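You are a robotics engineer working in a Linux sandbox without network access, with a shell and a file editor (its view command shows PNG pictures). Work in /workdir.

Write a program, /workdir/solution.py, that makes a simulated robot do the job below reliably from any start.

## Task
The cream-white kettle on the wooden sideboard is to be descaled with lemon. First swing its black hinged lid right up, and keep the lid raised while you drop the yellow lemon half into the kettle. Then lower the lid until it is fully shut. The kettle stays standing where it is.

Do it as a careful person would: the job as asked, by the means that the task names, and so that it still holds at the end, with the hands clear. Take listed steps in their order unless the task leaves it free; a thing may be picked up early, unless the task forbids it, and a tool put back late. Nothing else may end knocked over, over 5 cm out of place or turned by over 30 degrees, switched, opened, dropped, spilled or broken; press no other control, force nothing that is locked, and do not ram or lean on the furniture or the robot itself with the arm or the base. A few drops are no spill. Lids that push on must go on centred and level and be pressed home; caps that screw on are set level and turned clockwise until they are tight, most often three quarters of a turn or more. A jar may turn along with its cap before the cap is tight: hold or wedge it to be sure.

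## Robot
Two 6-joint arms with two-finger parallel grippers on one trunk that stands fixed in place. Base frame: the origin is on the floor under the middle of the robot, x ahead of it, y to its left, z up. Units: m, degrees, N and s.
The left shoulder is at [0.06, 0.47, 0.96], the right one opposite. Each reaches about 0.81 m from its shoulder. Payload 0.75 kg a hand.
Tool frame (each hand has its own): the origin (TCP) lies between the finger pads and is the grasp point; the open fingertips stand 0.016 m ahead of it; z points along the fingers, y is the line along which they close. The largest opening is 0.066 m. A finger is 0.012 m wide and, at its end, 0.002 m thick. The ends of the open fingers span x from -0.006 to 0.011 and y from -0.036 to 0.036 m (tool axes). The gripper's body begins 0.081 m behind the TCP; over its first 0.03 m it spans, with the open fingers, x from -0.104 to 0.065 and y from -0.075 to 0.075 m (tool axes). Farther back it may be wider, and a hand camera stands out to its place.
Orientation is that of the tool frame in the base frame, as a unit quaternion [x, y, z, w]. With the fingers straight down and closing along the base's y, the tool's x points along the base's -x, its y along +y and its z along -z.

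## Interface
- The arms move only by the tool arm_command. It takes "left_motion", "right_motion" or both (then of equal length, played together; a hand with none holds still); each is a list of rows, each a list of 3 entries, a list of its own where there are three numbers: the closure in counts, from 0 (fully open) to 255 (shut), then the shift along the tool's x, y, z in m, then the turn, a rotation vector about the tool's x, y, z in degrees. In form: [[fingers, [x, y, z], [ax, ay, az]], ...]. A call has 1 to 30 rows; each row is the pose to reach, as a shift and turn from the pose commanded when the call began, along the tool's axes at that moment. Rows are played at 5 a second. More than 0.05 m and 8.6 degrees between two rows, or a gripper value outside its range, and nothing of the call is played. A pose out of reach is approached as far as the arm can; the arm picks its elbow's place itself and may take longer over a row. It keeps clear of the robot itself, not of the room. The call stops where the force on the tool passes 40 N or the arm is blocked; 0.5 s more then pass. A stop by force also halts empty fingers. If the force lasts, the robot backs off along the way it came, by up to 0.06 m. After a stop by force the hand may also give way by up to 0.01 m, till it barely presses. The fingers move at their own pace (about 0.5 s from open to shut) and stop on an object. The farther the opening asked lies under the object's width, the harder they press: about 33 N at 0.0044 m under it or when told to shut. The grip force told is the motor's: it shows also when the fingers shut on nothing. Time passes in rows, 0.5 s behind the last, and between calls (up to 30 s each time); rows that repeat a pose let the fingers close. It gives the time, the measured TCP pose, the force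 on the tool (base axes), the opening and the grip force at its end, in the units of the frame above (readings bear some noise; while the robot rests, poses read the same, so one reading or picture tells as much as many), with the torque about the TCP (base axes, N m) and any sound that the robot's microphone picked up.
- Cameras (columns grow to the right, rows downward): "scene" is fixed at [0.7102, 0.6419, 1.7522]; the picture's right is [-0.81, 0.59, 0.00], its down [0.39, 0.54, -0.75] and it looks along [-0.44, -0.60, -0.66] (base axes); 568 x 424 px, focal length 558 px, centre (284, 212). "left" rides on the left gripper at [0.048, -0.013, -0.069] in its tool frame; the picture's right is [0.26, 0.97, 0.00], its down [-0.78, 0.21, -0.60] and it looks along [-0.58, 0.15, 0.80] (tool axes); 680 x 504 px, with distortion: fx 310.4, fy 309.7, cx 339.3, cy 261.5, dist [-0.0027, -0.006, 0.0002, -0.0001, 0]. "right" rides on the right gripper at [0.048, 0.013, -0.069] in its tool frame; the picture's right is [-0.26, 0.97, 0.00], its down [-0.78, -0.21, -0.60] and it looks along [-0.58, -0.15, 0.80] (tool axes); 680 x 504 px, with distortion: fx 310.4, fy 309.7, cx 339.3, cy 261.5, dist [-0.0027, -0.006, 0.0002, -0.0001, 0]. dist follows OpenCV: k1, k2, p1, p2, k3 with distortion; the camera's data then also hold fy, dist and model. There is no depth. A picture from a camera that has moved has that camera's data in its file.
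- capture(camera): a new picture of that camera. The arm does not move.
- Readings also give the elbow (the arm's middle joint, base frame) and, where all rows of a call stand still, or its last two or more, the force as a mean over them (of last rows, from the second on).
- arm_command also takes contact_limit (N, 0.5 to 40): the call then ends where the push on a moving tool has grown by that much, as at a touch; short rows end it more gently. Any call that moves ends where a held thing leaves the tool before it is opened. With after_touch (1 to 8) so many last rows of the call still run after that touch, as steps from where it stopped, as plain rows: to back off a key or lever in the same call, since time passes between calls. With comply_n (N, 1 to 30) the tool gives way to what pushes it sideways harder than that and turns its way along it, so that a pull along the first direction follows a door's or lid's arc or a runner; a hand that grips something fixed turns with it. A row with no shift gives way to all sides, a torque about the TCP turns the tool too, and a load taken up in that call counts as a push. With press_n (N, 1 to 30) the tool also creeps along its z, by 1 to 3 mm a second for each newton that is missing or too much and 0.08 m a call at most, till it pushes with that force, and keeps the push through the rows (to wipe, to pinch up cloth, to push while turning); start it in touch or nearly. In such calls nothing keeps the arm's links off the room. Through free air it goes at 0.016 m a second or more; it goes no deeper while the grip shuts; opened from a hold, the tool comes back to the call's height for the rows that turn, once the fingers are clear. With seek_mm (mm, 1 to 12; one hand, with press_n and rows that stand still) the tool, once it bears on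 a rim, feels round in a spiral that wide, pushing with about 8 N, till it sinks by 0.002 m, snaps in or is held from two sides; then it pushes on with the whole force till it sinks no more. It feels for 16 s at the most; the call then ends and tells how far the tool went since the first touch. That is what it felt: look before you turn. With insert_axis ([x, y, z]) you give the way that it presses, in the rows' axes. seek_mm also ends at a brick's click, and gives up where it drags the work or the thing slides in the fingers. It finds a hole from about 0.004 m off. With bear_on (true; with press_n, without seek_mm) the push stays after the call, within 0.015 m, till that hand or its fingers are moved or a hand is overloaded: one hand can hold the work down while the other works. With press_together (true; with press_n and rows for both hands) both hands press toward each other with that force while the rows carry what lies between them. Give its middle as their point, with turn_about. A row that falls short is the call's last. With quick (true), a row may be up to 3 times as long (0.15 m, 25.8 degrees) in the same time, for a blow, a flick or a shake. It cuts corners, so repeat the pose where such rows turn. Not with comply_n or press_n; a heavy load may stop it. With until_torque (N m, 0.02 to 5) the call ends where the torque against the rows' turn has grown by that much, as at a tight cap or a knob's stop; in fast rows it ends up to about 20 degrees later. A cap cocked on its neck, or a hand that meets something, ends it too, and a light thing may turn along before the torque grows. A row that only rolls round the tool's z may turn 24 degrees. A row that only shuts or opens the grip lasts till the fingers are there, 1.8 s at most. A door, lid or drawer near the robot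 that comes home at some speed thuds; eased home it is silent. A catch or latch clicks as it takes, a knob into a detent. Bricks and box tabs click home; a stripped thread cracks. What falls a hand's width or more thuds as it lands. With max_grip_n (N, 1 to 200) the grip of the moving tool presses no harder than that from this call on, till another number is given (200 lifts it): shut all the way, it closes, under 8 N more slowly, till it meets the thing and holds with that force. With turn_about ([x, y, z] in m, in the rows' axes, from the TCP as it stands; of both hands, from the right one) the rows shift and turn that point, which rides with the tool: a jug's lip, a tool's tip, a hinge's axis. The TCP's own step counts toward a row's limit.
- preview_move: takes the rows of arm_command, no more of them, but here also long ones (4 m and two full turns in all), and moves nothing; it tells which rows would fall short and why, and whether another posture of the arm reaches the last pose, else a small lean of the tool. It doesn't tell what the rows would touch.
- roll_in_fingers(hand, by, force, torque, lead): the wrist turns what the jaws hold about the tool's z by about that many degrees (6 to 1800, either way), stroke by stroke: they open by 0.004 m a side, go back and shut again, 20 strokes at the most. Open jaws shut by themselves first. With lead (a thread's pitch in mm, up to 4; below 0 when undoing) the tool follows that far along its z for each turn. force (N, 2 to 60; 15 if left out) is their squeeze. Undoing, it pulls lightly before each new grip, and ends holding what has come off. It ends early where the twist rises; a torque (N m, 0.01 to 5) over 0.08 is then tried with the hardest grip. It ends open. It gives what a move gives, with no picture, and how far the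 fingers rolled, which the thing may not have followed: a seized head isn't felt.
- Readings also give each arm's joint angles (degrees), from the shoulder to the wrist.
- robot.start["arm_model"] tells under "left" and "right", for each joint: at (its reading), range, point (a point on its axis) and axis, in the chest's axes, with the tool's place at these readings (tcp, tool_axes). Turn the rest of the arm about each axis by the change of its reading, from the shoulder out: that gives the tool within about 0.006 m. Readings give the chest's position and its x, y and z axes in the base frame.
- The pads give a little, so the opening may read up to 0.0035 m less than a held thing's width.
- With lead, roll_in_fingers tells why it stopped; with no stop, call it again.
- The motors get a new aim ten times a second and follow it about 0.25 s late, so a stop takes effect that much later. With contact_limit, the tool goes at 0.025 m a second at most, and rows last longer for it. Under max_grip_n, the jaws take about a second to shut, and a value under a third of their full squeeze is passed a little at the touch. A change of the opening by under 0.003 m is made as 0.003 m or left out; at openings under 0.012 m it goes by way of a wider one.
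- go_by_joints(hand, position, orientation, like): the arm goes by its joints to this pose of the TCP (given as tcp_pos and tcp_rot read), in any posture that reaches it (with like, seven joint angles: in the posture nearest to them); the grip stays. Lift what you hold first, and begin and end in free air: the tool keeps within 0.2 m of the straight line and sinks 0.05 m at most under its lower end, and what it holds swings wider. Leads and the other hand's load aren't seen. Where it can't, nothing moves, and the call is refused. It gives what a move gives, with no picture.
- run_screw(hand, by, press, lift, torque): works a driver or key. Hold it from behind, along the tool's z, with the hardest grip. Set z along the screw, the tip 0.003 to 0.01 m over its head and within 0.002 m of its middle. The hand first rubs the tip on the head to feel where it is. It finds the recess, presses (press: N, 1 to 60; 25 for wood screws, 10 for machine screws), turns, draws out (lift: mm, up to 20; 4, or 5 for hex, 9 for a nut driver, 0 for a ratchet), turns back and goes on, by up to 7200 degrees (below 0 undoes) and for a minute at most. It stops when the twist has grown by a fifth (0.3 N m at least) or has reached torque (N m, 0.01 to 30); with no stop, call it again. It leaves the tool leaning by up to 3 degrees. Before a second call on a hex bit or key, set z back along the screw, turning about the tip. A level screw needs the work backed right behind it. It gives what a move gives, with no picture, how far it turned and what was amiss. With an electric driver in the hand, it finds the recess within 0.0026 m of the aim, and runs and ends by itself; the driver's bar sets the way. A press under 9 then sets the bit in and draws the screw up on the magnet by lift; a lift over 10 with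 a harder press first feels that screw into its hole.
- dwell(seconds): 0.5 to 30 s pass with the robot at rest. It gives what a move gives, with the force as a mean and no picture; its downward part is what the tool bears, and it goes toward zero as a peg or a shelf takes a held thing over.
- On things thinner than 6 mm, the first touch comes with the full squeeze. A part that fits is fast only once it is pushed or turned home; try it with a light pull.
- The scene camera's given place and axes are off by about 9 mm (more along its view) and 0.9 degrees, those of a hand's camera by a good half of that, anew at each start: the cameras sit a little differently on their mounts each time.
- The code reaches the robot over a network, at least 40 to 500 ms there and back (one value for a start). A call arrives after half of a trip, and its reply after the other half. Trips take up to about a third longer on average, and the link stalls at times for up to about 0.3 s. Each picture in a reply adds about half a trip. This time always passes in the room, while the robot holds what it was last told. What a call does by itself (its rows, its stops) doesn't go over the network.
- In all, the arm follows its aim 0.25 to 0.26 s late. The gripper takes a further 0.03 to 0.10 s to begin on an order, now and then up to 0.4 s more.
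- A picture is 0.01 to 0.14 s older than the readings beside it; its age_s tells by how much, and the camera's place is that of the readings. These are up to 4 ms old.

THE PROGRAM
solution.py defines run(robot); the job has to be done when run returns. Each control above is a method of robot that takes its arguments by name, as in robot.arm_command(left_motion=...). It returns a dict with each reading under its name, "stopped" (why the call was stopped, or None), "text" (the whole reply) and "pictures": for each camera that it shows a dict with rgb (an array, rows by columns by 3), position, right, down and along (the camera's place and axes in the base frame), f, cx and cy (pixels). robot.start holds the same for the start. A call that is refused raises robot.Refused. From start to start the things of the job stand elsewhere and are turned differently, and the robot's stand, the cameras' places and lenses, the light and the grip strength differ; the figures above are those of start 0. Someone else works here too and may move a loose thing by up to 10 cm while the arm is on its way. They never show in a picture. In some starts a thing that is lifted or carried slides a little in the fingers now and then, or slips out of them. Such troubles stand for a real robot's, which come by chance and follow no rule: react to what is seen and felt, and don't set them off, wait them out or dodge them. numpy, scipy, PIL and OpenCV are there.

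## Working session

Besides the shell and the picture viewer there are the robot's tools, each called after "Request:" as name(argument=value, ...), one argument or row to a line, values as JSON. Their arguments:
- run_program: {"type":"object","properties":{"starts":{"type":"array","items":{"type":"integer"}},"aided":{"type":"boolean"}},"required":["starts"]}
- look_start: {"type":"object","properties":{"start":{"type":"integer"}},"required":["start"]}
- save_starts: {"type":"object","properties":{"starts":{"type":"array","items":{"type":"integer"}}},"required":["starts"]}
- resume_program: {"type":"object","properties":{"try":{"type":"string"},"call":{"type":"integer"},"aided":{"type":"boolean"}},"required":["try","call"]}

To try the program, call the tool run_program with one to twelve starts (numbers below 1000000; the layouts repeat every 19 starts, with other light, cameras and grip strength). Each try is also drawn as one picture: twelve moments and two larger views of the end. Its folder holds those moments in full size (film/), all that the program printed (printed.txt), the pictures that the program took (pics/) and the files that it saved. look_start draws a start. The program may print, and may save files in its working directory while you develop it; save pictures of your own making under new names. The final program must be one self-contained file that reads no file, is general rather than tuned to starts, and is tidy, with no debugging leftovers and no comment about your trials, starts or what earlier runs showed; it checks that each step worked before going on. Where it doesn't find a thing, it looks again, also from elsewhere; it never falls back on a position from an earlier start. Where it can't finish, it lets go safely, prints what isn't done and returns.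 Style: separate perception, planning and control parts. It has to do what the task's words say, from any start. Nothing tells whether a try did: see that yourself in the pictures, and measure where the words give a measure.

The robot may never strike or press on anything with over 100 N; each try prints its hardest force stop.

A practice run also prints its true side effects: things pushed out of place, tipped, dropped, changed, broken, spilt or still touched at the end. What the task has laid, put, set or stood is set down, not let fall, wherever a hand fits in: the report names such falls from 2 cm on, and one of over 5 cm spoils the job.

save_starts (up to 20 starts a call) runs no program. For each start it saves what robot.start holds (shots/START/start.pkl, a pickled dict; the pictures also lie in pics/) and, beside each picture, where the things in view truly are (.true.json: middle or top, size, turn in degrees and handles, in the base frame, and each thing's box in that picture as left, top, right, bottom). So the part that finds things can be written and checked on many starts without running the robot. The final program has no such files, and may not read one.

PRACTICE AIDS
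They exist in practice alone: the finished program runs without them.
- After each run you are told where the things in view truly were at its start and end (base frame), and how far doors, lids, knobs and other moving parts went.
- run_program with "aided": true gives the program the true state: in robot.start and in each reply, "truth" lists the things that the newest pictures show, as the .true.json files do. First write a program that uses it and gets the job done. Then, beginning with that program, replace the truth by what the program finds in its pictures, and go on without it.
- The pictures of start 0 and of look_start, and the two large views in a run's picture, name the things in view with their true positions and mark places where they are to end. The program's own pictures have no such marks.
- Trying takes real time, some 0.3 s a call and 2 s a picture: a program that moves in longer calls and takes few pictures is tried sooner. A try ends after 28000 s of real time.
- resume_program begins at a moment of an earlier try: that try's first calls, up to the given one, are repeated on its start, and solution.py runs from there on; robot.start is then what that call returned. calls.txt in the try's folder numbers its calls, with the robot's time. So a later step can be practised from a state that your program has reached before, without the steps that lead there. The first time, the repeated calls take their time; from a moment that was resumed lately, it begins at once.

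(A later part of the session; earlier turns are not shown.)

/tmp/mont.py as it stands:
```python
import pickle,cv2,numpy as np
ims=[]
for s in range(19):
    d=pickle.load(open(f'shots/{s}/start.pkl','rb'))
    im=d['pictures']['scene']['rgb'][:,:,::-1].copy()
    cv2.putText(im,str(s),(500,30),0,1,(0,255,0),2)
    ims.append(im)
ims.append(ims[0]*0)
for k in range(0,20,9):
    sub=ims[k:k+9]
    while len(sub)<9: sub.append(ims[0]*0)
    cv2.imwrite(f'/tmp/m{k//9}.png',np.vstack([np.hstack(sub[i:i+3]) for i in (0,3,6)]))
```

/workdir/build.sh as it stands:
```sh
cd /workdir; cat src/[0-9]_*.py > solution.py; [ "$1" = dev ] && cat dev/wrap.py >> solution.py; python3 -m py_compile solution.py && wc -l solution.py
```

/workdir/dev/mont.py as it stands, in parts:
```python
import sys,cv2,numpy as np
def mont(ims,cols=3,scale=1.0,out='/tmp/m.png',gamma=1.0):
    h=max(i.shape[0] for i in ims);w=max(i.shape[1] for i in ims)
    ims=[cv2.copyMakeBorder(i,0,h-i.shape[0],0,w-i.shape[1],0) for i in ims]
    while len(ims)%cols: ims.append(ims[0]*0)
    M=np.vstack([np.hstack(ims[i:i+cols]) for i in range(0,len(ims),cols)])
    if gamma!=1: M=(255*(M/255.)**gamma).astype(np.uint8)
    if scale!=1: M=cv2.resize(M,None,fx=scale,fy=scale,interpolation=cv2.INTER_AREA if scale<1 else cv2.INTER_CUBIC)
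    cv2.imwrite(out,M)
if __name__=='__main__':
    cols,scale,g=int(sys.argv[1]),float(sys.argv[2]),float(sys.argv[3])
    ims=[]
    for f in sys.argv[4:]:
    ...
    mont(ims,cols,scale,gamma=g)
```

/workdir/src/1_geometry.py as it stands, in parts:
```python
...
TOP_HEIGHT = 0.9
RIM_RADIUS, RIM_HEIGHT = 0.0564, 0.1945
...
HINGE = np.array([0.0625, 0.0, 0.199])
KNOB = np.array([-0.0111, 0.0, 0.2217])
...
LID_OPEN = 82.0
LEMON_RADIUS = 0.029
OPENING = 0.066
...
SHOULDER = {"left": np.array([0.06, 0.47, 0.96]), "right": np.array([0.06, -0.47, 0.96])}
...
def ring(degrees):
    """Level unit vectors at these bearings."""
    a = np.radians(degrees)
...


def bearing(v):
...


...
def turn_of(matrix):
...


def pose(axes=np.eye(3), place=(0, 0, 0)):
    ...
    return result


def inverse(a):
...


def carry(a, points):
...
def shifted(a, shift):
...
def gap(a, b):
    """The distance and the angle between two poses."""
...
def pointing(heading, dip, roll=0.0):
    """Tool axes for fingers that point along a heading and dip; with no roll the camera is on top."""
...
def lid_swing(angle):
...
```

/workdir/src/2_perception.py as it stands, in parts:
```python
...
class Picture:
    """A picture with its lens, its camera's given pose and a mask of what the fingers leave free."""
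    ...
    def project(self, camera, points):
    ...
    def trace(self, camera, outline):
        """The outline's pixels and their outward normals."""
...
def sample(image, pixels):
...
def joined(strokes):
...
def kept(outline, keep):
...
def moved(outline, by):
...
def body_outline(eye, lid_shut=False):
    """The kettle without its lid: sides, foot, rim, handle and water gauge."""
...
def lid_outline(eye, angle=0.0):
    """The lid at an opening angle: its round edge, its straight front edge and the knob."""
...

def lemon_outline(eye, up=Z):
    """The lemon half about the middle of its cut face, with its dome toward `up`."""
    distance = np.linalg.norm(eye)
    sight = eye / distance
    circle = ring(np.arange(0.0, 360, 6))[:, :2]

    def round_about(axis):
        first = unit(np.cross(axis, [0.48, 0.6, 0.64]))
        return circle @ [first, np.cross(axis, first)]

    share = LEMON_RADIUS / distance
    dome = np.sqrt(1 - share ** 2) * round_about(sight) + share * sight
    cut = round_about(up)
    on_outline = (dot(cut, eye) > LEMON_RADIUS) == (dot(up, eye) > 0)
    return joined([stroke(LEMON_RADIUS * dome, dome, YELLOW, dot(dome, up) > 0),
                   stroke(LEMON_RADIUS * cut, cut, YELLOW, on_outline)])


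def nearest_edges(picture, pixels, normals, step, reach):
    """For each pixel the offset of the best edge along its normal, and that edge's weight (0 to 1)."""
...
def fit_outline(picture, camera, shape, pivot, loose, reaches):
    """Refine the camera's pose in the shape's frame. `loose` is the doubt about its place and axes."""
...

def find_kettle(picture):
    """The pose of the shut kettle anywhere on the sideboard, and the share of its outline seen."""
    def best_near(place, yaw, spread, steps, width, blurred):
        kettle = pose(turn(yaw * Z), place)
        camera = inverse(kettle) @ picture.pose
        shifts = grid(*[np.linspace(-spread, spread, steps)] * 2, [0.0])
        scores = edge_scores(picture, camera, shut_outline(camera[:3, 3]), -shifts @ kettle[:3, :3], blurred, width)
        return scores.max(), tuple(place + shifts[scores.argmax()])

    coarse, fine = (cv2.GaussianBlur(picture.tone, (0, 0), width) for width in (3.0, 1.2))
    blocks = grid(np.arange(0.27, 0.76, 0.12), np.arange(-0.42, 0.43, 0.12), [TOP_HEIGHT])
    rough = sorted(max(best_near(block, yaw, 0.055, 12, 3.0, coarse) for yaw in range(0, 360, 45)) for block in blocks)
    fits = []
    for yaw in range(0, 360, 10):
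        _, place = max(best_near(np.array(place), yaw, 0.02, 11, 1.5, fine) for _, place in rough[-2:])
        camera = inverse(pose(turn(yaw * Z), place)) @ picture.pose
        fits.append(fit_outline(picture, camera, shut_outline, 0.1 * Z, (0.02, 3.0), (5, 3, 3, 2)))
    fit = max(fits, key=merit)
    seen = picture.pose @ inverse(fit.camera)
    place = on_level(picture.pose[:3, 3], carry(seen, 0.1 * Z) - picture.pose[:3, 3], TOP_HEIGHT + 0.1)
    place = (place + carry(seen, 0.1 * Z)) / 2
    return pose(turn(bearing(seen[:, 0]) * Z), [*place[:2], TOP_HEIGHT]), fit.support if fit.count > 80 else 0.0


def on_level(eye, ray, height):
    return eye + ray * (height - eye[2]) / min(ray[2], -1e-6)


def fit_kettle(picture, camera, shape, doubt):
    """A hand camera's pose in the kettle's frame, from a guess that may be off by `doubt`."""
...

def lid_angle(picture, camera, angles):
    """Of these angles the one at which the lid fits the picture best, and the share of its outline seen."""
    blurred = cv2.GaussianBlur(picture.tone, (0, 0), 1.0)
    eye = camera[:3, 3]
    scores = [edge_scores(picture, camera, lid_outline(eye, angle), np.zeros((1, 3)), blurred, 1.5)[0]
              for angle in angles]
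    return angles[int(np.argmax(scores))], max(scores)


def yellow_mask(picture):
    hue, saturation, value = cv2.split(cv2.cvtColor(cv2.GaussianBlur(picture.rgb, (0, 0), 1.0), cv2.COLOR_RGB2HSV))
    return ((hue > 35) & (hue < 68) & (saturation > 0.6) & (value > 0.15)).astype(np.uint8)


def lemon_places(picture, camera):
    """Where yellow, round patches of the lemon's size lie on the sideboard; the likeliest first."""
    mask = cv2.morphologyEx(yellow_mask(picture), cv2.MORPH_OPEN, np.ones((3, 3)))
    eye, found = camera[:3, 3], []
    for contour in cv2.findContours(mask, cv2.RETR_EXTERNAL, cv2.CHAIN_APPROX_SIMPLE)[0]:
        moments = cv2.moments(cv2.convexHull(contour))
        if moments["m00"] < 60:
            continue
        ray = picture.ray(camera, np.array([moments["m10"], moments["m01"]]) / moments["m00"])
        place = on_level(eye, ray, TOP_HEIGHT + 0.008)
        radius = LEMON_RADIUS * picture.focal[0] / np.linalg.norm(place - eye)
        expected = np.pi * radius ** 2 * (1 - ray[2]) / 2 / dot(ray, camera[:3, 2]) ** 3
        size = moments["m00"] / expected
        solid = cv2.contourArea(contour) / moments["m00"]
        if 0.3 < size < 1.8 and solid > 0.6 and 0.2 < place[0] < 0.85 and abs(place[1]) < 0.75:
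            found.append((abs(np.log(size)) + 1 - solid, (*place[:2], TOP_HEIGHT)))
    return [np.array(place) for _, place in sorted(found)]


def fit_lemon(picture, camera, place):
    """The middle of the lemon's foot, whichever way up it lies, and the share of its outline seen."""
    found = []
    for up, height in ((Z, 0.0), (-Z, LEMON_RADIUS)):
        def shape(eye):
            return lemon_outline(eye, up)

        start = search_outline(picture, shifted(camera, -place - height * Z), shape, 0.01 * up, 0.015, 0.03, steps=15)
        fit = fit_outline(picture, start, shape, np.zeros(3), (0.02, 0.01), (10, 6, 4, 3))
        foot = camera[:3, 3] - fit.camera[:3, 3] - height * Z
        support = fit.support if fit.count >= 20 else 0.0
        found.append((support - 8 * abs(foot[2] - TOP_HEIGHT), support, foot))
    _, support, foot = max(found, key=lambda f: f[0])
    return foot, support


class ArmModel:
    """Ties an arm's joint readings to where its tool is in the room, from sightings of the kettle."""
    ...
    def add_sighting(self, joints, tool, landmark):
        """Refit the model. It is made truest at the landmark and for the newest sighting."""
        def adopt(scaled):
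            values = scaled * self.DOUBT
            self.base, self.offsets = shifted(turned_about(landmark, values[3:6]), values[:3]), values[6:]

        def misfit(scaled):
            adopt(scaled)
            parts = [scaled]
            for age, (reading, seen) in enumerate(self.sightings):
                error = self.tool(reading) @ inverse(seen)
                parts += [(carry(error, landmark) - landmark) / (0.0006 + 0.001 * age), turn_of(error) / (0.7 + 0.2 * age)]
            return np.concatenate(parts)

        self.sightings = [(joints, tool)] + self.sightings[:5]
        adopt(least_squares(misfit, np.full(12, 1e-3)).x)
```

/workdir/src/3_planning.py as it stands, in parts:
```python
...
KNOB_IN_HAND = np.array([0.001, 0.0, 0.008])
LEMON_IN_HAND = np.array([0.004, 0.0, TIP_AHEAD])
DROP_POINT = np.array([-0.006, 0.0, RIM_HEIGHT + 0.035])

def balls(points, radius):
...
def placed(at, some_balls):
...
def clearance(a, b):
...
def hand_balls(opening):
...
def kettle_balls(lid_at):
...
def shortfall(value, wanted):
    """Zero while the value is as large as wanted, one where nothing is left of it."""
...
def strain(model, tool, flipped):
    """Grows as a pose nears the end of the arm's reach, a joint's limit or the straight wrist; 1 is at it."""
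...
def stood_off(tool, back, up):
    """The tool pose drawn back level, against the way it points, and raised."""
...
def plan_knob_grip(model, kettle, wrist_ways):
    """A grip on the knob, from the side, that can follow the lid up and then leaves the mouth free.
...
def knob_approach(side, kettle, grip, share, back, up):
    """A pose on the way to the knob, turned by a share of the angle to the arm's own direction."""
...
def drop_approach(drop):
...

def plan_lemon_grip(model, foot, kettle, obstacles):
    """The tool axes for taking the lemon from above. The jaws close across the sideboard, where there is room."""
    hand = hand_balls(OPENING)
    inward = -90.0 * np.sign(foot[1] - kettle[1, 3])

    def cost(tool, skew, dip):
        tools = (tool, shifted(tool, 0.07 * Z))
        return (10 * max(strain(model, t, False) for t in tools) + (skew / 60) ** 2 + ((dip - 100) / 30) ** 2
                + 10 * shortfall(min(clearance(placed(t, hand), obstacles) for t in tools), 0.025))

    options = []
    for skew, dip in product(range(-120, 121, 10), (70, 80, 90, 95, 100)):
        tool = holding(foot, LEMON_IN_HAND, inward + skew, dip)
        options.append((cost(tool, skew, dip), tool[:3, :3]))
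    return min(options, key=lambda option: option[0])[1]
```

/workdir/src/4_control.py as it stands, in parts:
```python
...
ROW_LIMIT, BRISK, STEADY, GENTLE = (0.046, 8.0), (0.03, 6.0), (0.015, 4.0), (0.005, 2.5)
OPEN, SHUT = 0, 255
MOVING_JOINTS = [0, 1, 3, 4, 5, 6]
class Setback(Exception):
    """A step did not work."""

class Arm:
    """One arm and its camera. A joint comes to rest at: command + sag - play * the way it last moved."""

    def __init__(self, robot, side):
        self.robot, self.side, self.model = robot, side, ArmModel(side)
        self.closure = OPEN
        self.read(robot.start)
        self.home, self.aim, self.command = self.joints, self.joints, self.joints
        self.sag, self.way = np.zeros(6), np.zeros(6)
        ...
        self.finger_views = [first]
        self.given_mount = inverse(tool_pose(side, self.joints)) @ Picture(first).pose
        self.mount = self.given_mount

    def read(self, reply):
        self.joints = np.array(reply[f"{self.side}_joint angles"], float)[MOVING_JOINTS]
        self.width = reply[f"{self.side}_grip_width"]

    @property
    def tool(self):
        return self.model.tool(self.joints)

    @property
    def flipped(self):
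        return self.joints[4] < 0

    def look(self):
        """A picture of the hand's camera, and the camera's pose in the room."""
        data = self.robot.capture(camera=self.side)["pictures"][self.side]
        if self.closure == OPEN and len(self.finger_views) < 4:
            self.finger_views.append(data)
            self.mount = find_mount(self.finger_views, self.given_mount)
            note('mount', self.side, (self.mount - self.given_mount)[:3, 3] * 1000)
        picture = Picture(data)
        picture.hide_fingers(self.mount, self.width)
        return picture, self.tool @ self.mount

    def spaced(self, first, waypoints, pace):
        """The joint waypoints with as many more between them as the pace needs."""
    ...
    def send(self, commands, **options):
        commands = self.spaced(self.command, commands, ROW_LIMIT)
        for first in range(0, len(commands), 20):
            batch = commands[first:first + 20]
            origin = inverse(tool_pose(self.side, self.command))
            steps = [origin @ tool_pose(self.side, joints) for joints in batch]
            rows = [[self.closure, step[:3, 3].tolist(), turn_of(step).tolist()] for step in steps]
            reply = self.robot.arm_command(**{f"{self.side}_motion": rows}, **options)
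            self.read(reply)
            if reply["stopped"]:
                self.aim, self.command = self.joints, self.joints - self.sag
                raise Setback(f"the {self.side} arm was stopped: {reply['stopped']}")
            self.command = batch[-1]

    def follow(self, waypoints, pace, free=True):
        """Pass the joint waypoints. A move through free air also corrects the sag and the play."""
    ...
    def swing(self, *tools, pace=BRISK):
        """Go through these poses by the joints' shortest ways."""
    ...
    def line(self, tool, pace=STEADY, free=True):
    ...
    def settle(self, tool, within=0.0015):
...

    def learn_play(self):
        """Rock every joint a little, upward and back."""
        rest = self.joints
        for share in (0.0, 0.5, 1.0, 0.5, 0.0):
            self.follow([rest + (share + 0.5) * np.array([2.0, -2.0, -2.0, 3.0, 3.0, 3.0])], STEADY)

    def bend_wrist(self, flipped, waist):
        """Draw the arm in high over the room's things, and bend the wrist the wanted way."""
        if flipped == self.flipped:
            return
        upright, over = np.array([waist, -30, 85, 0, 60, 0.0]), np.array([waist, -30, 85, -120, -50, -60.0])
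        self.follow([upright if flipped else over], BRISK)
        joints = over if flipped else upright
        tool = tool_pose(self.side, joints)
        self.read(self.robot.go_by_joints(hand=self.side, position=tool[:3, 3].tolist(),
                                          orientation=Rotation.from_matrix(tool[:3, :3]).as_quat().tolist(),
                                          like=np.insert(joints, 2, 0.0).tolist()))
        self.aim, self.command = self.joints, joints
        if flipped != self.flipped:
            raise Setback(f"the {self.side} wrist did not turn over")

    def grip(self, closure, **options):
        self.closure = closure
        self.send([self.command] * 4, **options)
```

Request:
resume_program(
  try="005_start0",
  call=28,
)

```text
start 0: the program ran to its end; ended at 53 s after 3 calls; force stops 0; side effects: none; picture: runs/007_start0/film.png
truly, at the start (base frame, m): kettle lid middle [0.483, -0.011, 1.099], turned to -0.0 degrees (shut 0.0, open 82.0); lemon half middle [0.433, 0.156, 0.915], turned -135.0 degrees; kettle middle [0.511, -0.012, 0.998], turned 0.0 degrees; tea cup middle [0.45, 0.488, 0.944], turned 0.0 degrees; tea cup middle [0.45, 0.368, 0.944], turned 5.0 degrees; capsule knob middle [0.56, -0.46, 1.02], turned to -0.0 degrees (shut 0.0, open 360.0); toy capsule middle [0.613, -0.451, 1.182], turned -1.0 degrees; toy capsule middle [0.612, -0.39, 1.182], turned 0.0 degrees; beer ticket key middle [0.486, -0.755, 1.17], slid to -0.0 (shut 0.0, open 0.004); toy capsule middle [0.612, -0.327, 1.182], turned 7.0 degrees; tea cup middle [0.56, 0.418, 0.944], turned 0.0 degrees; edamame ticket key middle [0.486, -0.755, 1.27], slid to -0.0 (shut 0.0, open 0.004); token tray middle [0.43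, -0.22, 0.906], turned 0.0 degrees; green tea bottle cap middle [0.69, 0.52, 1.111], turned -90.0 degrees; green tea bottle middle [0.69, 0.52, 1.009], turned -90.0 degrees; candle drawer middle [0.493, 0.435, 0.757], slid to 0.0 (shut 0.0, open 0.32)
truly, at the end (base frame, m): kettle lid middle [0.533, -0.012, 1.156], turned to 82.0 degrees (shut 0.0, open 82.0); lemon half middle [0.433, 0.156, 0.915], turned -135.0 degrees; kettle middle [0.511, -0.012, 0.998], turned -1.0 degrees; kettle switch middle [0.535, -0.109, 0.922], turned to 0.0 degrees (shut 0.0, open 14.0); kettle base middle [0.69, -0.034, 0.911], turned -90.0 degrees; tea cup middle [0.45, 0.488, 0.944], turned 0.0 degrees; toy capsule middle [0.612, -0.327, 1.182], turned 7.0 degrees; tea cup middle [0.45, 0.368, 0.944], turned 5.0 degrees; teapot lid middle [0.67, 0.215, 1.029], turned -90.0 degrees; token tray middle [0.43, -0.22, 0.906], turned 0.0 degrees; toy capsule middle [0.612, -0.39, 1.182], turned 0.0 degrees; tea cup middle [0.56, 0.418, 0.944], turned 0.0 degrees; teapot middle [0.67, 0.219, 0.959], turned -90.0 degrees; green tea bottle cap middle [0.69, 0.52, 1.111], turned -90.0 degrees; toy capsule middle [0.613, -0.451, 1.182], turned -1.0 degrees; capsule knob middle [0.56, -0.46, 1.02], turned to -0.0 degrees (shut 0.0, open 360.0)
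truly, parts that move: kettle lid turns from 0 (shut) to 82 (open) degrees: -0 at the start, -0 to 82 on the way, 82 at the end; capsule knob turns from 0 (shut) to 360 (open) degrees: -0 at the start, -0 to -0 on the way, -0 at the end; beer ticket key slides from 0 (shut) to 4 (open) mm: -0 at the start, -0 to -0 on the way, -0 at the end; edamame ticket key slides from 0 (shut) to 4 (open) mm: -0 at the start, -0 to -0 on the way, -0 at the end; candle drawer slides from 0 (shut) to 320 (open) mm: 0 at the start, 0 to 0 on the way, 0 at the end; kettle switch turns from 0 (shut) to 14 (open) degrees: -0 at the start, -0 to -0 on the way, 0 at the end; guest stick drawer slides from 0 (shut) to 320 (open) mm: 0 at the start, 0 to 0 on the way, 0 at the end
None
None
None
```

```bash
cd /workdir; python3 dev/mont.py 3 0.9 0.7 $(ls runs/007_start0/film/* | tail -3); cat src/1_geometry.py > solution.py; cat >> solution.py <<'EOF'
def run(robot):
    r=robot.arm_command(right_motion=[[0,[0,0,0],[0,0,0]]]*4);print(r.get('heard'))
    r=robot.arm_command(right_motion=[[0,[0.01,0,-0.02],[0,0,0]],[0,[0.02,0,-0.04],[0,0,0]],[0,[0.04,0,-0.05],[0,0,0]]]);print(r.get('heard'))
    r=robot.dwell(seconds=10);print(r.get('heard'))
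EOF
```

```text
(no output)
```

Request:
resume_program(
  try="005_start0",
  call=24,
)

```text
start 0: the program ran to its end; ended at 55 s after 3 calls; force stops 0; side effects: none; picture: runs/008_start0/film.png
truly, at the start (base frame, m): kettle lid middle [0.483, -0.011, 1.099], turned to -0.0 degrees (shut 0.0, open 82.0); lemon half middle [0.433, 0.156, 0.915], turned -135.0 degrees; kettle middle [0.511, -0.012, 0.998], turned 0.0 degrees; tea cup middle [0.45, 0.488, 0.944], turned 0.0 degrees; tea cup middle [0.45, 0.368, 0.944], turned 5.0 degrees; capsule knob middle [0.56, -0.46, 1.02], turned to -0.0 degrees (shut 0.0, open 360.0); toy capsule middle [0.613, -0.451, 1.182], turned -1.0 degrees; toy capsule middle [0.612, -0.39, 1.182], turned 0.0 degrees; beer ticket key middle [0.486, -0.755, 1.17], slid to -0.0 (shut 0.0, open 0.004); toy capsule middle [0.612, -0.327, 1.182], turned 7.0 degrees; tea cup middle [0.56, 0.418, 0.944], turned 0.0 degrees; edamame ticket key middle [0.486, -0.755, 1.27], slid to -0.0 (shut 0.0, open 0.004); token tray middle [0.43, -0.22, 0.906], turned 0.0 degrees; green tea bottle cap middle [0.69, 0.52, 1.111], turned -90.0 degrees; green tea bottle middle [0.69, 0.52, 1.009], turned -90.0 degrees; candle drawer middle [0.493, 0.435, 0.757], slid to 0.0 (shut 0.0, open 0.32)
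truly, at the end (base frame, m): kettle lid middle [0.484, -0.011, 1.102], turned to 2.9 degrees (shut 0.0, open 82.0); lemon half middle [0.433, 0.156, 0.915], turned -135.0 degrees; kettle middle [0.511, -0.012, 0.998], turned -1.0 degrees; kettle switch middle [0.535, -0.109, 0.922], turned to 0.0 degrees (shut 0.0, open 14.0); tea cup middle [0.45, 0.488, 0.944], turned 0.0 degrees; toy capsule middle [0.612, -0.327, 1.182], turned 7.0 degrees; tea cup middle [0.45, 0.368, 0.944], turned 5.0 degrees; kettle base middle [0.69, -0.034, 0.911], turned -90.0 degrees; token tray middle [0.43, -0.22, 0.906], turned 0.0 degrees; teapot lid middle [0.67, 0.215, 1.029], turned -90.0 degrees; toy capsule middle [0.612, -0.39, 1.182], turned 0.0 degrees; tea cup middle [0.56, 0.418, 0.944], turned 0.0 degrees; teapot middle [0.67, 0.219, 0.959], turned -90.0 degrees; green tea bottle cap middle [0.69, 0.52, 1.111], turned -90.0 degrees; toy capsule middle [0.613, -0.451, 1.182], turned -1.0 degrees; green tea bottle middle [0.69, 0.52, 1.009], turned -90.0 degrees
truly, parts that move: kettle lid turns from 0 (shut) to 82 (open) degrees: -0 at the start, -0 to 55 on the way, 2.9 at the end; capsule knob turns from 0 (shut) to 360 (open) degrees: -0 at the start, -0 to -0 on the way, -0 at the end; beer ticket key slides from 0 (shut) to 4 (open) mm: -0 at the start, -0 to -0 on the way, -0 at the end; edamame ticket key slides from 0 (shut) to 4 (open) mm: -0 at the start, -0 to -0 on the way, -0 at the end; candle drawer slides from 0 (shut) to 320 (open) mm: 0 at the start, 0 to 0 on the way, 0 at the end; kettle switch turns from 0 (shut) to 14 (open) degrees: -0 at the start, -0 to -0 on the way, 0 at the end; guest stick drawer slides from 0 (shut) to 320 (open) mm: 0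 at the start, 0 to 0 on the way, 0 at the end
None
None
None
```

View /tmp/m.png

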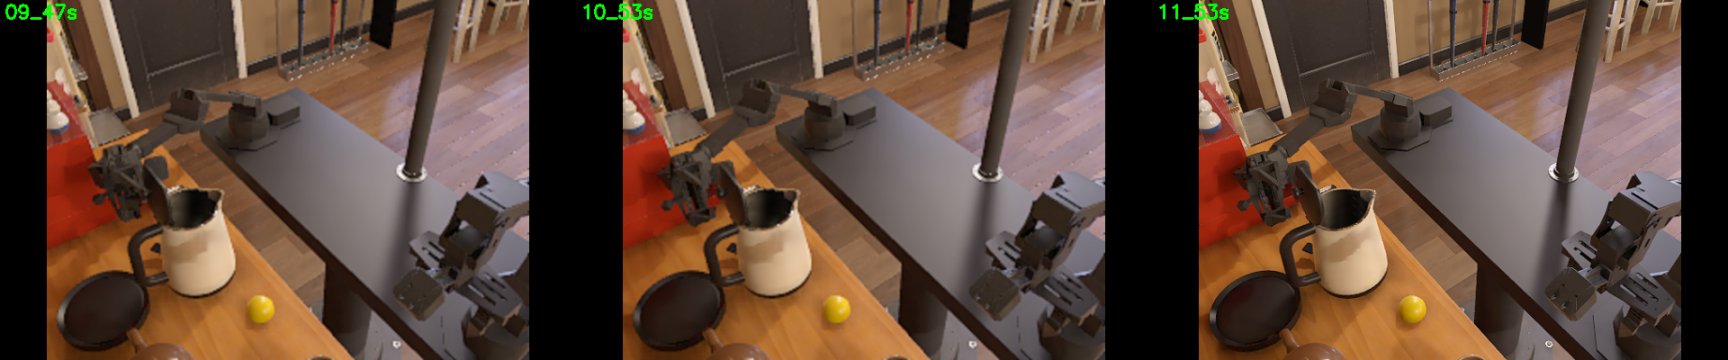

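```bash
cd /workdir; python3 - <<'EOF'
p='src/2_perception.py';s=open(p).read()
old=s[s.index('def lid_angle('):s.index('def yellow_mask(')]
new='''def lid_angle(picture, camera, angles):
    """Of these angles the one at which the lid fits the picture best, and the share of its outline seen."""
    def share(angle):
        outline = lid_outline(camera[:3, 3], angle)
        outline = kept(outline, sample(picture.free, picture.project(camera, outline.points)) > 0.5)
        if len(outline.points) < 10:
            return 0.0
        offsets, weights = nearest_edges(picture, *picture.trace(camera, outline), outline.step, 3)
        return np.mean(weights * np.exp(-(offsets / 1.5) ** 2))

    shares = [share(angle) for angle in angles]
    return angles[int(np.argmax(shares))], max(shares)


def lid_gap(picture, camera):
    """The angle of a lid that is shut or nearly so, measured against the body alone."""
    body = fit_outline(picture, camera, lambda eye: body_outline(eye, lid_shut=True), 0.17 * Z, (0.02, 3.0), (6, 4, 3))
    return lid_angle(picture, body.camera, np.arange(-3.0, 10, 0.25))[0]


'''
s=s.replace(old,new)
s=s.replace('''def lemon_outline(''','''def open_outline(eye):
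    return joined([body_outline(eye), lid_outline(eye, LID_OPEN)])


def lemon_outline(''')
s=s.replace('''def lemon_places(''','''def yellow_share(picture, camera, points):
    """The share of these points, of those in view, that look yellow."""
    pixels = picture.project(camera, points)
    free = sample(picture.free, pixels)
    return (sample(yellow_mask(picture), pixels) * free).sum() / max(free.sum(), 1)


def mouth_points():
    return np.vstack([radius * ring(np.arange(0.0, 360, 0.2 / radius)) for radius in np.linspace(0.005, 0.05, 10)]) + RIM_HEIGHT * Z


def lemon_places(''')
s=s.replace('''    """The middle of the lemon's foot, whichever way up it lies, and the share of its outline seen."""''','''    """The point at which to pinch the lemon, whichever way up it lies, and the share of its outline seen."""''')
s=s.replace('''        found.append((support - 8 * abs(foot[2] - TOP_HEIGHT), support, foot))
    _, support, foot = max(found, key=lambda f: f[0])
    return foot, support''','''        found.append((support - 8 * abs(foot[2] - TOP_HEIGHT), support, foot + 0.6 * height * Z))
    _, support, point = max(found, key=lambda f: f[0])
    return point, support''')
s=s.replace('''        self.sightings = [(joints, tool)] + self.sightings[:5]
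''','''        surprise = carry(self.tool(joints) @ inverse(tool), landmark) - landmark
        self.sightings = [(joints, tool)] + (self.sightings[:5] if np.linalg.norm(surprise) < 0.012 else [])
''')
open(p,'w').write(s)

p='src/3_planning.py';s=open(p).read()
old=s[s.index('def plan_lemon_grip('):]
new='''def pinching(point, axes):
    """The tool pose whose fingertips come down to the point's level on both sides of it."""
    return pose(axes, point - axes @ LEMON_IN_HAND + 0.005 * abs(axes[2, 0]) * Z)


def plan_lemon_grip(model, point, kettle, obstacles):
    """The tool pose for taking the lemon from above. The jaws close across the sideboard, where there is room."""
    hand = hand_balls(OPENING)
    inward = -90.0 * np.sign(point[1] - kettle[1, 3])

    def cost(tool, skew, dip):
        tools = [shifted(tool, height * Z) for height in np.linspace(0, LEMON_HOVER, 4)]
        return (10 * max(strain(model, t, False) for t in tools[:3]) + (skew / 60) ** 2 + ((dip - 100) / 30) ** 2
                + 10 * shortfall(min(clearance(placed(t, hand), obstacles) for t in tools), 0.025))

    options = []
    for skew, dip in product(range(-120, 121, 10), (50, 60, 70, 80, 90, 95, 100)):
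        tool = pinching(point, pointing(inward + skew, dip))
        options.append((cost(tool, skew, dip), tool))
    return min(options, key=lambda option: option[0])[1]


def plan_route(model, start, end, obstacles):
    """Joint waypoints from start to end, with a detour where the direct way passes too near to something."""
    hand = np.vstack([hand_balls(OPENING), [*LEMON_IN_HAND, LEMON_RADIUS]])
    middle = model.tool((start + end) / 2)
    away = ring(bearing(middle[:3, 3] - obstacles[:, :3].mean(0)))

    def cost(via):
        steps = np.vstack([np.linspace(start, via, 8)[2:], np.linspace(via, end, 8)[1:-2]])
        room = min(clearance(placed(model.tool(joints), hand), obstacles) for joints in steps)
        return 10 * shortfall(room, 0.04) + np.linalg.norm(via - (start + end) / 2) / 100

    detours = [model.joints(shifted(middle, out * away + up * Z), False) for out, up in product((0, 0.04, 0.08), repeat=2)]
    return [min([(start + end) / 2] + detours, key=cost), end]


def lookout(waist):
    """Joint angles that hold the hand high and drawn in, with its camera on the sideboard."""
    return np.array([waist, -35.0, 85.0, 0.0, 112.0, 0.0])


'''
s=s.replace(old,new)
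s=s.replace("DROP_POINT =","LEMON_HOVER = 0.13\nDROP_POINT =")
open(p,'w').write(s)

p='src/4_control.py';s=open(p).read()
old=s[s.index('class Arm:'):s.index('    @property\n    def tool')]
new='''class Link:
    """The way to the robot. It keeps the newest readings and all sounds."""

    def __init__(self, robot):
        self.robot, self.readings, self.sounds = robot, dict(robot.start), []

    def call(self, name, **arguments):
        try:
            reply = getattr(self.robot, name)(**arguments)
        except self.robot.Refused as refusal:
            raise Setback(f"{name} was refused: {refusal}") from refusal
        self.readings.update(reply)
        if reply.get("heard"):
            self.sounds.append(str(reply["heard"]))
        return reply

    def capture(self, camera):
        return self.call("capture", camera=camera)["pictures"][camera]

    def heard(self, sound):
        return any(sound in text for text in self.sounds)


class Arm:
    """One arm and its camera. A joint comes to rest at: command + sag - play * the way it last moved."""

    def __init__(self, link, side):
        self.link, self.side, self.model = link, side, ArmModel(side)
        self.closure = OPEN
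        self.aim = self.command = self.joints
        self.sag, self.way = np.zeros(6), np.zeros(6)
        self.play = np.array([0.3, 0.9, 0.5, 0.4, 0.3, 0.2])
        self.finger_views = [link.readings["pictures"][side]]
        self.mount = self.given_mount = inverse(self.tool) @ Picture(self.finger_views[0]).pose

    @property
    def joints(self):
        return np.array(self.link.readings[f"{self.side}_joint angles"], float)[MOVING_JOINTS]

    @property
    def width(self):
        return self.link.readings[f"{self.side}_grip_width"]

    @property
    def borne(self):
        """The upward force on the tool."""
        return self.link.readings[f"{self.side}_force"][2]

    def holds(self, narrowest, widest):
        return self.closure == SHUT and narrowest < self.width < widest

'''
s=s.replace(old,new)
s=s.replace('self.robot.capture(camera=self.side)["pictures"][self.side]','self.link.capture(self.side)')
s=s.replace('''            reply = self.robot.arm_command(**{f"{self.side}_motion": rows}, **options)
            self.read(reply)
''','''            reply = self.link.call("arm_command", **{f"{self.side}_motion": rows}, **options)
''')
s=s.replace('''        self.read(self.robot.go_by_joints(hand=self.side, position=tool[:3, 3].tolist(),
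                                          orientation=Rotation.from_matrix(tool[:3, :3]).as_quat().tolist(),
                                          like=np.insert(joints, 2, 0.0).tolist()))''','''        self.link.call("go_by_joints", hand=self.side, position=tool[:3, 3].tolist(),
                       orientation=Rotation.from_matrix(tool[:3, :3]).as_quat().tolist(),
                       like=np.insert(joints, 2, 0.0).tolist())''')
s=s.replace('''    def learn_play(self):
        """Rock every joint a little, upward and back."""
        rest = self.joints
        for share in (0.0, 0.5, 1.0, 0.5, 0.0):
            self.follow([rest + (share + 0.5) * np.array([2.0, -2.0, -2.0, 3.0, 3.0, 3.0])], STEADY)
''','''    def learn_play(self):
        """Rock every joint a little, upward and back."""
        rest = self.joints
        for share in (0.5, 1.0, 0.5, 0.0):
            self.follow([rest + share * np.array([2.0, -3.0, -3.0, 4.0, 4.0, 4.0])], STEADY)

    def press_down(self, done, most):
        """Push straight down, harder step by step, until done() or the force `most`; then ease off.

        Each step takes the joints' shortfall for sag, so the push grows while the tool keeps its pose.
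        """
        sag, play, rest, borne = self.sag, self.play, self.tool, self.borne
        try:
            for _ in range(20):
                if done() or self.borne - borne > most:
                    break
                self.line(shifted(rest, (self.tool[2, 3] - rest[2, 3] - 0.006) * Z), GENTLE)
                self.play = play
                note("press", (self.tool - rest)[:3, 3] * 1000, gap(self.tool, rest)[1], self.link.readings[f"{self.side}_force"], self.width)
        finally:
            self.sag, self.play = sag, play
        self.aim, self.command_before = self.joints, self.command
        self.send(self.spaced(self.command, [self.joints - sag + self.way * play], STEADY))
''').replace("self.aim, self.command_before = self.joints, self.command","self.aim = self.joints")
open(p,'w').write(s)
EOF
cat > src/5_task.py <<'EOF'
# ----------------------------------------------------------------------------------------------
# The job
# ----------------------------------------------------------------------------------------------

# Poses on the way to the knob, each as (share of the turn, back, up).
FAR_FROM_KNOB, NEAR_KNOB, OVER_KNOB = (0.5, 0.09, 0.09), (0.25, 0.01, 0.045), (0.08, 0.0, 0.015)
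KNOB_WIDTHS, LEMON_WIDTHS = (0.016, 0.028), (0.02, 0.062)


def note(*a):
    print(*[np.round(x, 3).tolist() if isinstance(x, (np.ndarray, float)) else x for x in a])


class Job:
    def __init__(self, robot):
        self.link = Link(robot)
        self.arms = {side: Arm(self.link, side) for side in SHOULDER}
        self.lid_arm = self.lemon_arm = None
        self.kettle = self.knob_grip = self.lemon = self.lemon_grip = None
        self.lid_at = 0.0
        self.shut_gap = None
        self.lemon_in = self.lid_shut = False

    # Finding things

    def views(self, arms):
        """The scene camera's picture, then those of these hands from several places."""
        picture = Picture(self.link.capture("scene"))
        yield picture, picture.pose
        for waist, arm in product((50.0, 25.0, 70.0), arms):
            arm.bend_wrist(False, 50.0)
            arm.follow([lookout(waist)], BRISK)
            yield arm.look()

    def locate_kettle(self):
        for picture, camera in self.views(self.arms.values()):
            kettle, support = find_kettle(picture, camera)
            note("kettle", kettle[:2, 3], bearing(kettle[:, 0]), support)
            if support > 0.6:
                break
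        else:
            raise Setback("the kettle was not found")
        self.kettle = kettle
        for arm in self.arms.values():
            arm.model = ArmModel(arm.side)

    def locate_lemon(self, arms):
        for picture, camera in self.views(arms):
            places = self.lemon_places(picture, camera)
            note("lemon places", *places)
            if places:
                self.lemon = places[0]
                return
        raise Setback("the lemon was not found")

    def lemon_places(self, picture, camera):
        """Places of the lemon on the sideboard, without yellow seen on or in the kettle."""
        eye, kettle = camera[:3, 3], placed(self.kettle, kettle_balls(0.0))
        return [place for place in lemon_places(picture, camera)
                if clearance(balls(np.linspace(eye, place, 100), 0.0), kettle[:, :4]) > -0.005]

    def share_out_work(self):
        sides = ("right", "left") if self.lemon[1] > self.kettle[1, 3] else ("left", "right")
        self.lid_arm, self.lemon_arm = (self.arms[side] for side in sides)

    def sight_kettle(self, arm, shape, doubt):
        """Correct the arm's model by a look at the kettle. Gives the picture and its camera in the kettle's frame."""
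        picture, camera = arm.look()
        fit = fit_kettle(picture, inverse(self.kettle) @ camera, shape, doubt)
        seen = self.kettle @ fit.camera @ inverse(arm.mount)
        note("sight", arm.side, fit.support, fit.count, (seen - arm.tool)[:3, 3] * 1000, gap(seen, arm.tool)[1])
        if fit.support < 0.42 or fit.count < 25:
            raise Setback(f"the {arm.side} camera does not show the kettle as expected")
        arm.model.add_sighting(arm.joints, seen, carry(self.kettle, KNOB))
        return picture, fit.camera

    def sight_lemon(self):
        """Correct the lemon's place by a look from above. Gives how far off it was."""
        picture, camera = self.lemon_arm.look()
        fits = [fit_lemon(picture, camera, place) for place in self.lemon_places(picture, camera)[:3]]
        point, support = max(fits, key=lambda fit: fit[1], default=(None, 0.0))
        note("lemon", point, support)
        if support < 0.45:
            raise Setback("the lemon is not where it was seen")
        off, self.lemon = np.linalg.norm(point - self.lemon), point
        return off

    def obstacles(self):
        """What the hand that brings the lemon keeps away from."""
        other = placed(self.lid_arm.tool, hand_balls(self.lid_arm.width)) + [0, 0, 0, 0.02]
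        return np.vstack([placed(self.kettle, kettle_balls(self.lid_at)), other])

    # The lid

    def holds_knob(self):
        return self.lid_arm is not None and self.lid_arm.holds(*KNOB_WIDTHS)

    def check_knob(self):
        if not self.holds_knob():
            raise Setback("the knob is not in the fingers")

    def toward_knob(self, stage):
        return knob_approach(self.lid_arm.side, self.kettle, self.knob_grip, *stage)

    def take_knob(self):
        arm = self.lid_arm
        self.knob_grip, flipped = plan_knob_grip(arm.model, self.kettle, (False, True))
        arm.bend_wrist(flipped, 50.0)
        arm.swing(self.toward_knob(FAR_FROM_KNOB))
        arm.learn_play()
        view = self.sight_kettle(arm, shut_outline, 0.04)
        if self.shut_gap is None:
            self.shut_gap = lid_gap(*view)
        self.knob_grip, _ = plan_knob_grip(arm.model, self.kettle, (flipped,))
        note("grip", bearing(self.knob_grip[:, 2]), np.degrees(np.arcsin(-self.knob_grip[2, 2])), flipped, arm.play, self.shut_gap)
        arm.line(self.toward_knob(NEAR_KNOB))
        self.sight_kettle(arm, shut_outline, 0.01)
        arm.line(self.toward_knob(OVER_KNOB))
        arm.settle(self.toward_knob(OVER_KNOB), 0.003)
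        self.sight_kettle(arm, shut_outline, 0.01)
        grip = self.kettle @ self.knob_grip
        arm.line(grip, GENTLE)
        arm.settle(grip)
        note("at knob", (arm.tool - grip)[:3, 3] * 1000, gap(arm.tool, grip)[1])
        arm.grip(SHUT)
        note("knob", arm.width, (arm.tool - grip)[:3, 3] * 1000, gap(arm.tool, grip)[1])
        self.check_knob()

    def held_lid_angle(self):
        lever = carry(inverse(self.kettle) @ self.lid_arm.tool, KNOB_IN_HAND) - HINGE
        rest = KNOB - HINGE
        return np.degrees(np.arctan2(lever[2], -lever[0]) - np.arctan2(rest[2], -rest[0]))

    def follow_arc(self, goal):
        arm = self.lid_arm
        angles = np.linspace(self.lid_at, goal, int(abs(goal - self.lid_at) / 2.4) + 2)[1:]
        tools = [self.kettle @ lid_swing(angle) @ self.knob_grip for angle in angles]
        try:
            arm.follow([arm.model.joints(tool, arm.flipped) for tool in tools], GENTLE, free=False)
        except Setback:
            self.lid_at = self.held_lid_angle()
            raise
        self.lid_at = goal
        off = inverse(self.kettle @ lid_swing(self.held_lid_angle()) @ self.knob_grip) @ arm.tool
        note("lid", goal, round(self.held_lid_angle(), 1), arm.width, (off[:3, 3] * 1000).round(1), turn_of(off).round(1), self.link.readings[f"{arm.side}_force"], self.link.sounds)

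    def swing_lid(self, goal):
        for angle in np.linspace(self.lid_at, goal, int(abs(goal - self.lid_at) / 21) + 2)[1:]:
            self.follow_arc(angle)
            self.check_knob()

    def raise_lid(self):
        self.swing_lid(LID_OPEN)
        for _ in range(3):
            missing = LID_OPEN - self.held_lid_angle()
            if missing < 1.5 or self.lid_at > LID_OPEN + 6:
                break
            self.swing_lid(self.lid_at + min(missing, 4))

    def leave_knob(self):
        """Open the fingers and rise. A raised lid is first brought down with them."""
        arm = self.lid_arm
        if not self.holds_knob():
            arm.grip(OPEN)
        if self.lid_at > 12:
            self.follow_arc(4.0 if self.holds_knob() else 12.0)
        arm.grip(OPEN)
        self.lid_at = 0.0
        arm.line(self.toward_knob(NEAR_KNOB))
        arm.line(self.toward_knob(FAR_FROM_KNOB))

    def shut_lid(self):
        """Lower the lid and press it till its catch clicks."""
        arm = self.lid_arm
        self.link.sounds.clear()
        self.swing_lid(0.0)
        arm.press_down(lambda: self.link.heard("click") or not self.holds_knob(), 28.0)
        self.leave_knob()
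        ajar = lid_gap(*self.sight_kettle(arm, shut_outline, 0.01)) - self.shut_gap
        note("ajar", ajar, self.link.sounds)
        if ajar > (4.0 if self.link.heard("click") else 1.0):
            raise Setback("the lid is not fully shut")
        self.lid_shut = True

    # The lemon

    def holds_lemon(self):
        return self.lemon_arm is not None and self.lemon_arm.holds(*LEMON_WIDTHS)

    def check_lemon(self):
        if not self.holds_lemon():
            raise Setback("the lemon is not in the fingers")

    def travel(self, tool, pace=BRISK):
        arm = self.lemon_arm
        arm.follow(plan_route(arm.model, arm.joints, arm.model.joints(tool, False), self.obstacles()), pace)

    def plan_lemon_grip(self):
        self.lemon_grip = plan_lemon_grip(self.lemon_arm.model, self.lemon, self.kettle, self.obstacles())

    def plan_drop(self):
        return plan_drop(self.lemon_arm.model, self.kettle, self.obstacles(), self.lemon_grip)

    def inspect_open_kettle(self):
        """Look at the kettle with the hand that is to bring the lemon: where is its mouth, and is the lid up?"""
        arm = self.lemon_arm
        self.plan_lemon_grip()
        self.travel(stood_off(self.plan_drop(), 0.1, 0.07))
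        arm.learn_play()
        angle, share = lid_angle(*self.sight_kettle(arm, open_outline, 0.04), np.arange(0.0, 88))
        note("lid seen", angle, share, arm.play)
        if angle < LID_OPEN - 8:
            raise Setback("the lid is not right up")

    def take_lemon(self):
        arm = self.lemon_arm
        self.plan_lemon_grip()
        self.travel(shifted(self.lemon_grip, LEMON_HOVER * Z))
        if self.sight_lemon() > 0.03:
            self.plan_lemon_grip()
            self.travel(shifted(self.lemon_grip, LEMON_HOVER * Z))
            self.sight_lemon()
        self.plan_lemon_grip()
        axes = self.lemon_grip[:3, :3]
        for height in (0.06, 0.028):
            above = shifted(pinching(self.lemon, axes), height * Z)
            arm.line(above)
            arm.settle(above, 0.004)
            if self.sight_lemon() > 0.015:
                raise Setback("the lemon has moved")
        self.lemon_grip = pinching(self.lemon, axes)
        arm.line(self.lemon_grip, GENTLE)
        note("at lemon", (arm.tool - self.lemon_grip)[:3, 3] * 1000)
        arm.grip(SHUT, max_grip_n=14)
        note("lemon width", arm.width)
        self.check_lemon()
        arm.line(shifted(self.lemon_grip, 0.02 * Z), GENTLE)
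        self.check_lemon()
        arm.line(shifted(self.lemon_grip, 0.1 * Z))
        self.check_lemon()

    def drop_lemon(self):
        arm = self.lemon_arm
        drop = self.plan_drop()
        self.travel(drop_approach(drop), STEADY)
        self.check_lemon()
        self.check_knob()
        arm.line(drop)
        arm.settle(drop, 0.004)
        self.check_lemon()
        self.check_knob()
        note("lemon width", arm.width)
        self.link.sounds.clear()
        arm.grip(OPEN)
        picture, camera = arm.look()
        note("inside", yellow_share(picture, camera, carry(self.kettle, mouth_points())), self.link.sounds)
        self.lemon_in = True
        arm.line(stood_off(drop, 0.1, 0.05))
        arm.follow([np.r_[lookout(25.0)[:3], arm.joints[3:]]], BRISK)

    def work(self):
        self.locate_kettle()
        self.locate_lemon(self.arms.values())
        self.share_out_work()
        self.take_knob()
        self.raise_lid()
        self.inspect_open_kettle()
        self.take_lemon()
        self.drop_lemon()
        self.shut_lid()


def run(robot):
    Job(robot).work()
EOF
python3 - <<'EOF'
p='/workdir/src/2_perception.py';s=open(p).read()
a=s.index('def find_kettle(');b=s.index('def on_level(')
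t=s[a:b].replace('def find_kettle(picture):','def find_kettle(picture, viewpoint):').replace('picture.pose','viewpoint')
open(p,'w').write(s[:a]+t+s[b:])
EOF
sh build.sh dev
```

```text
1295 solution.py
```

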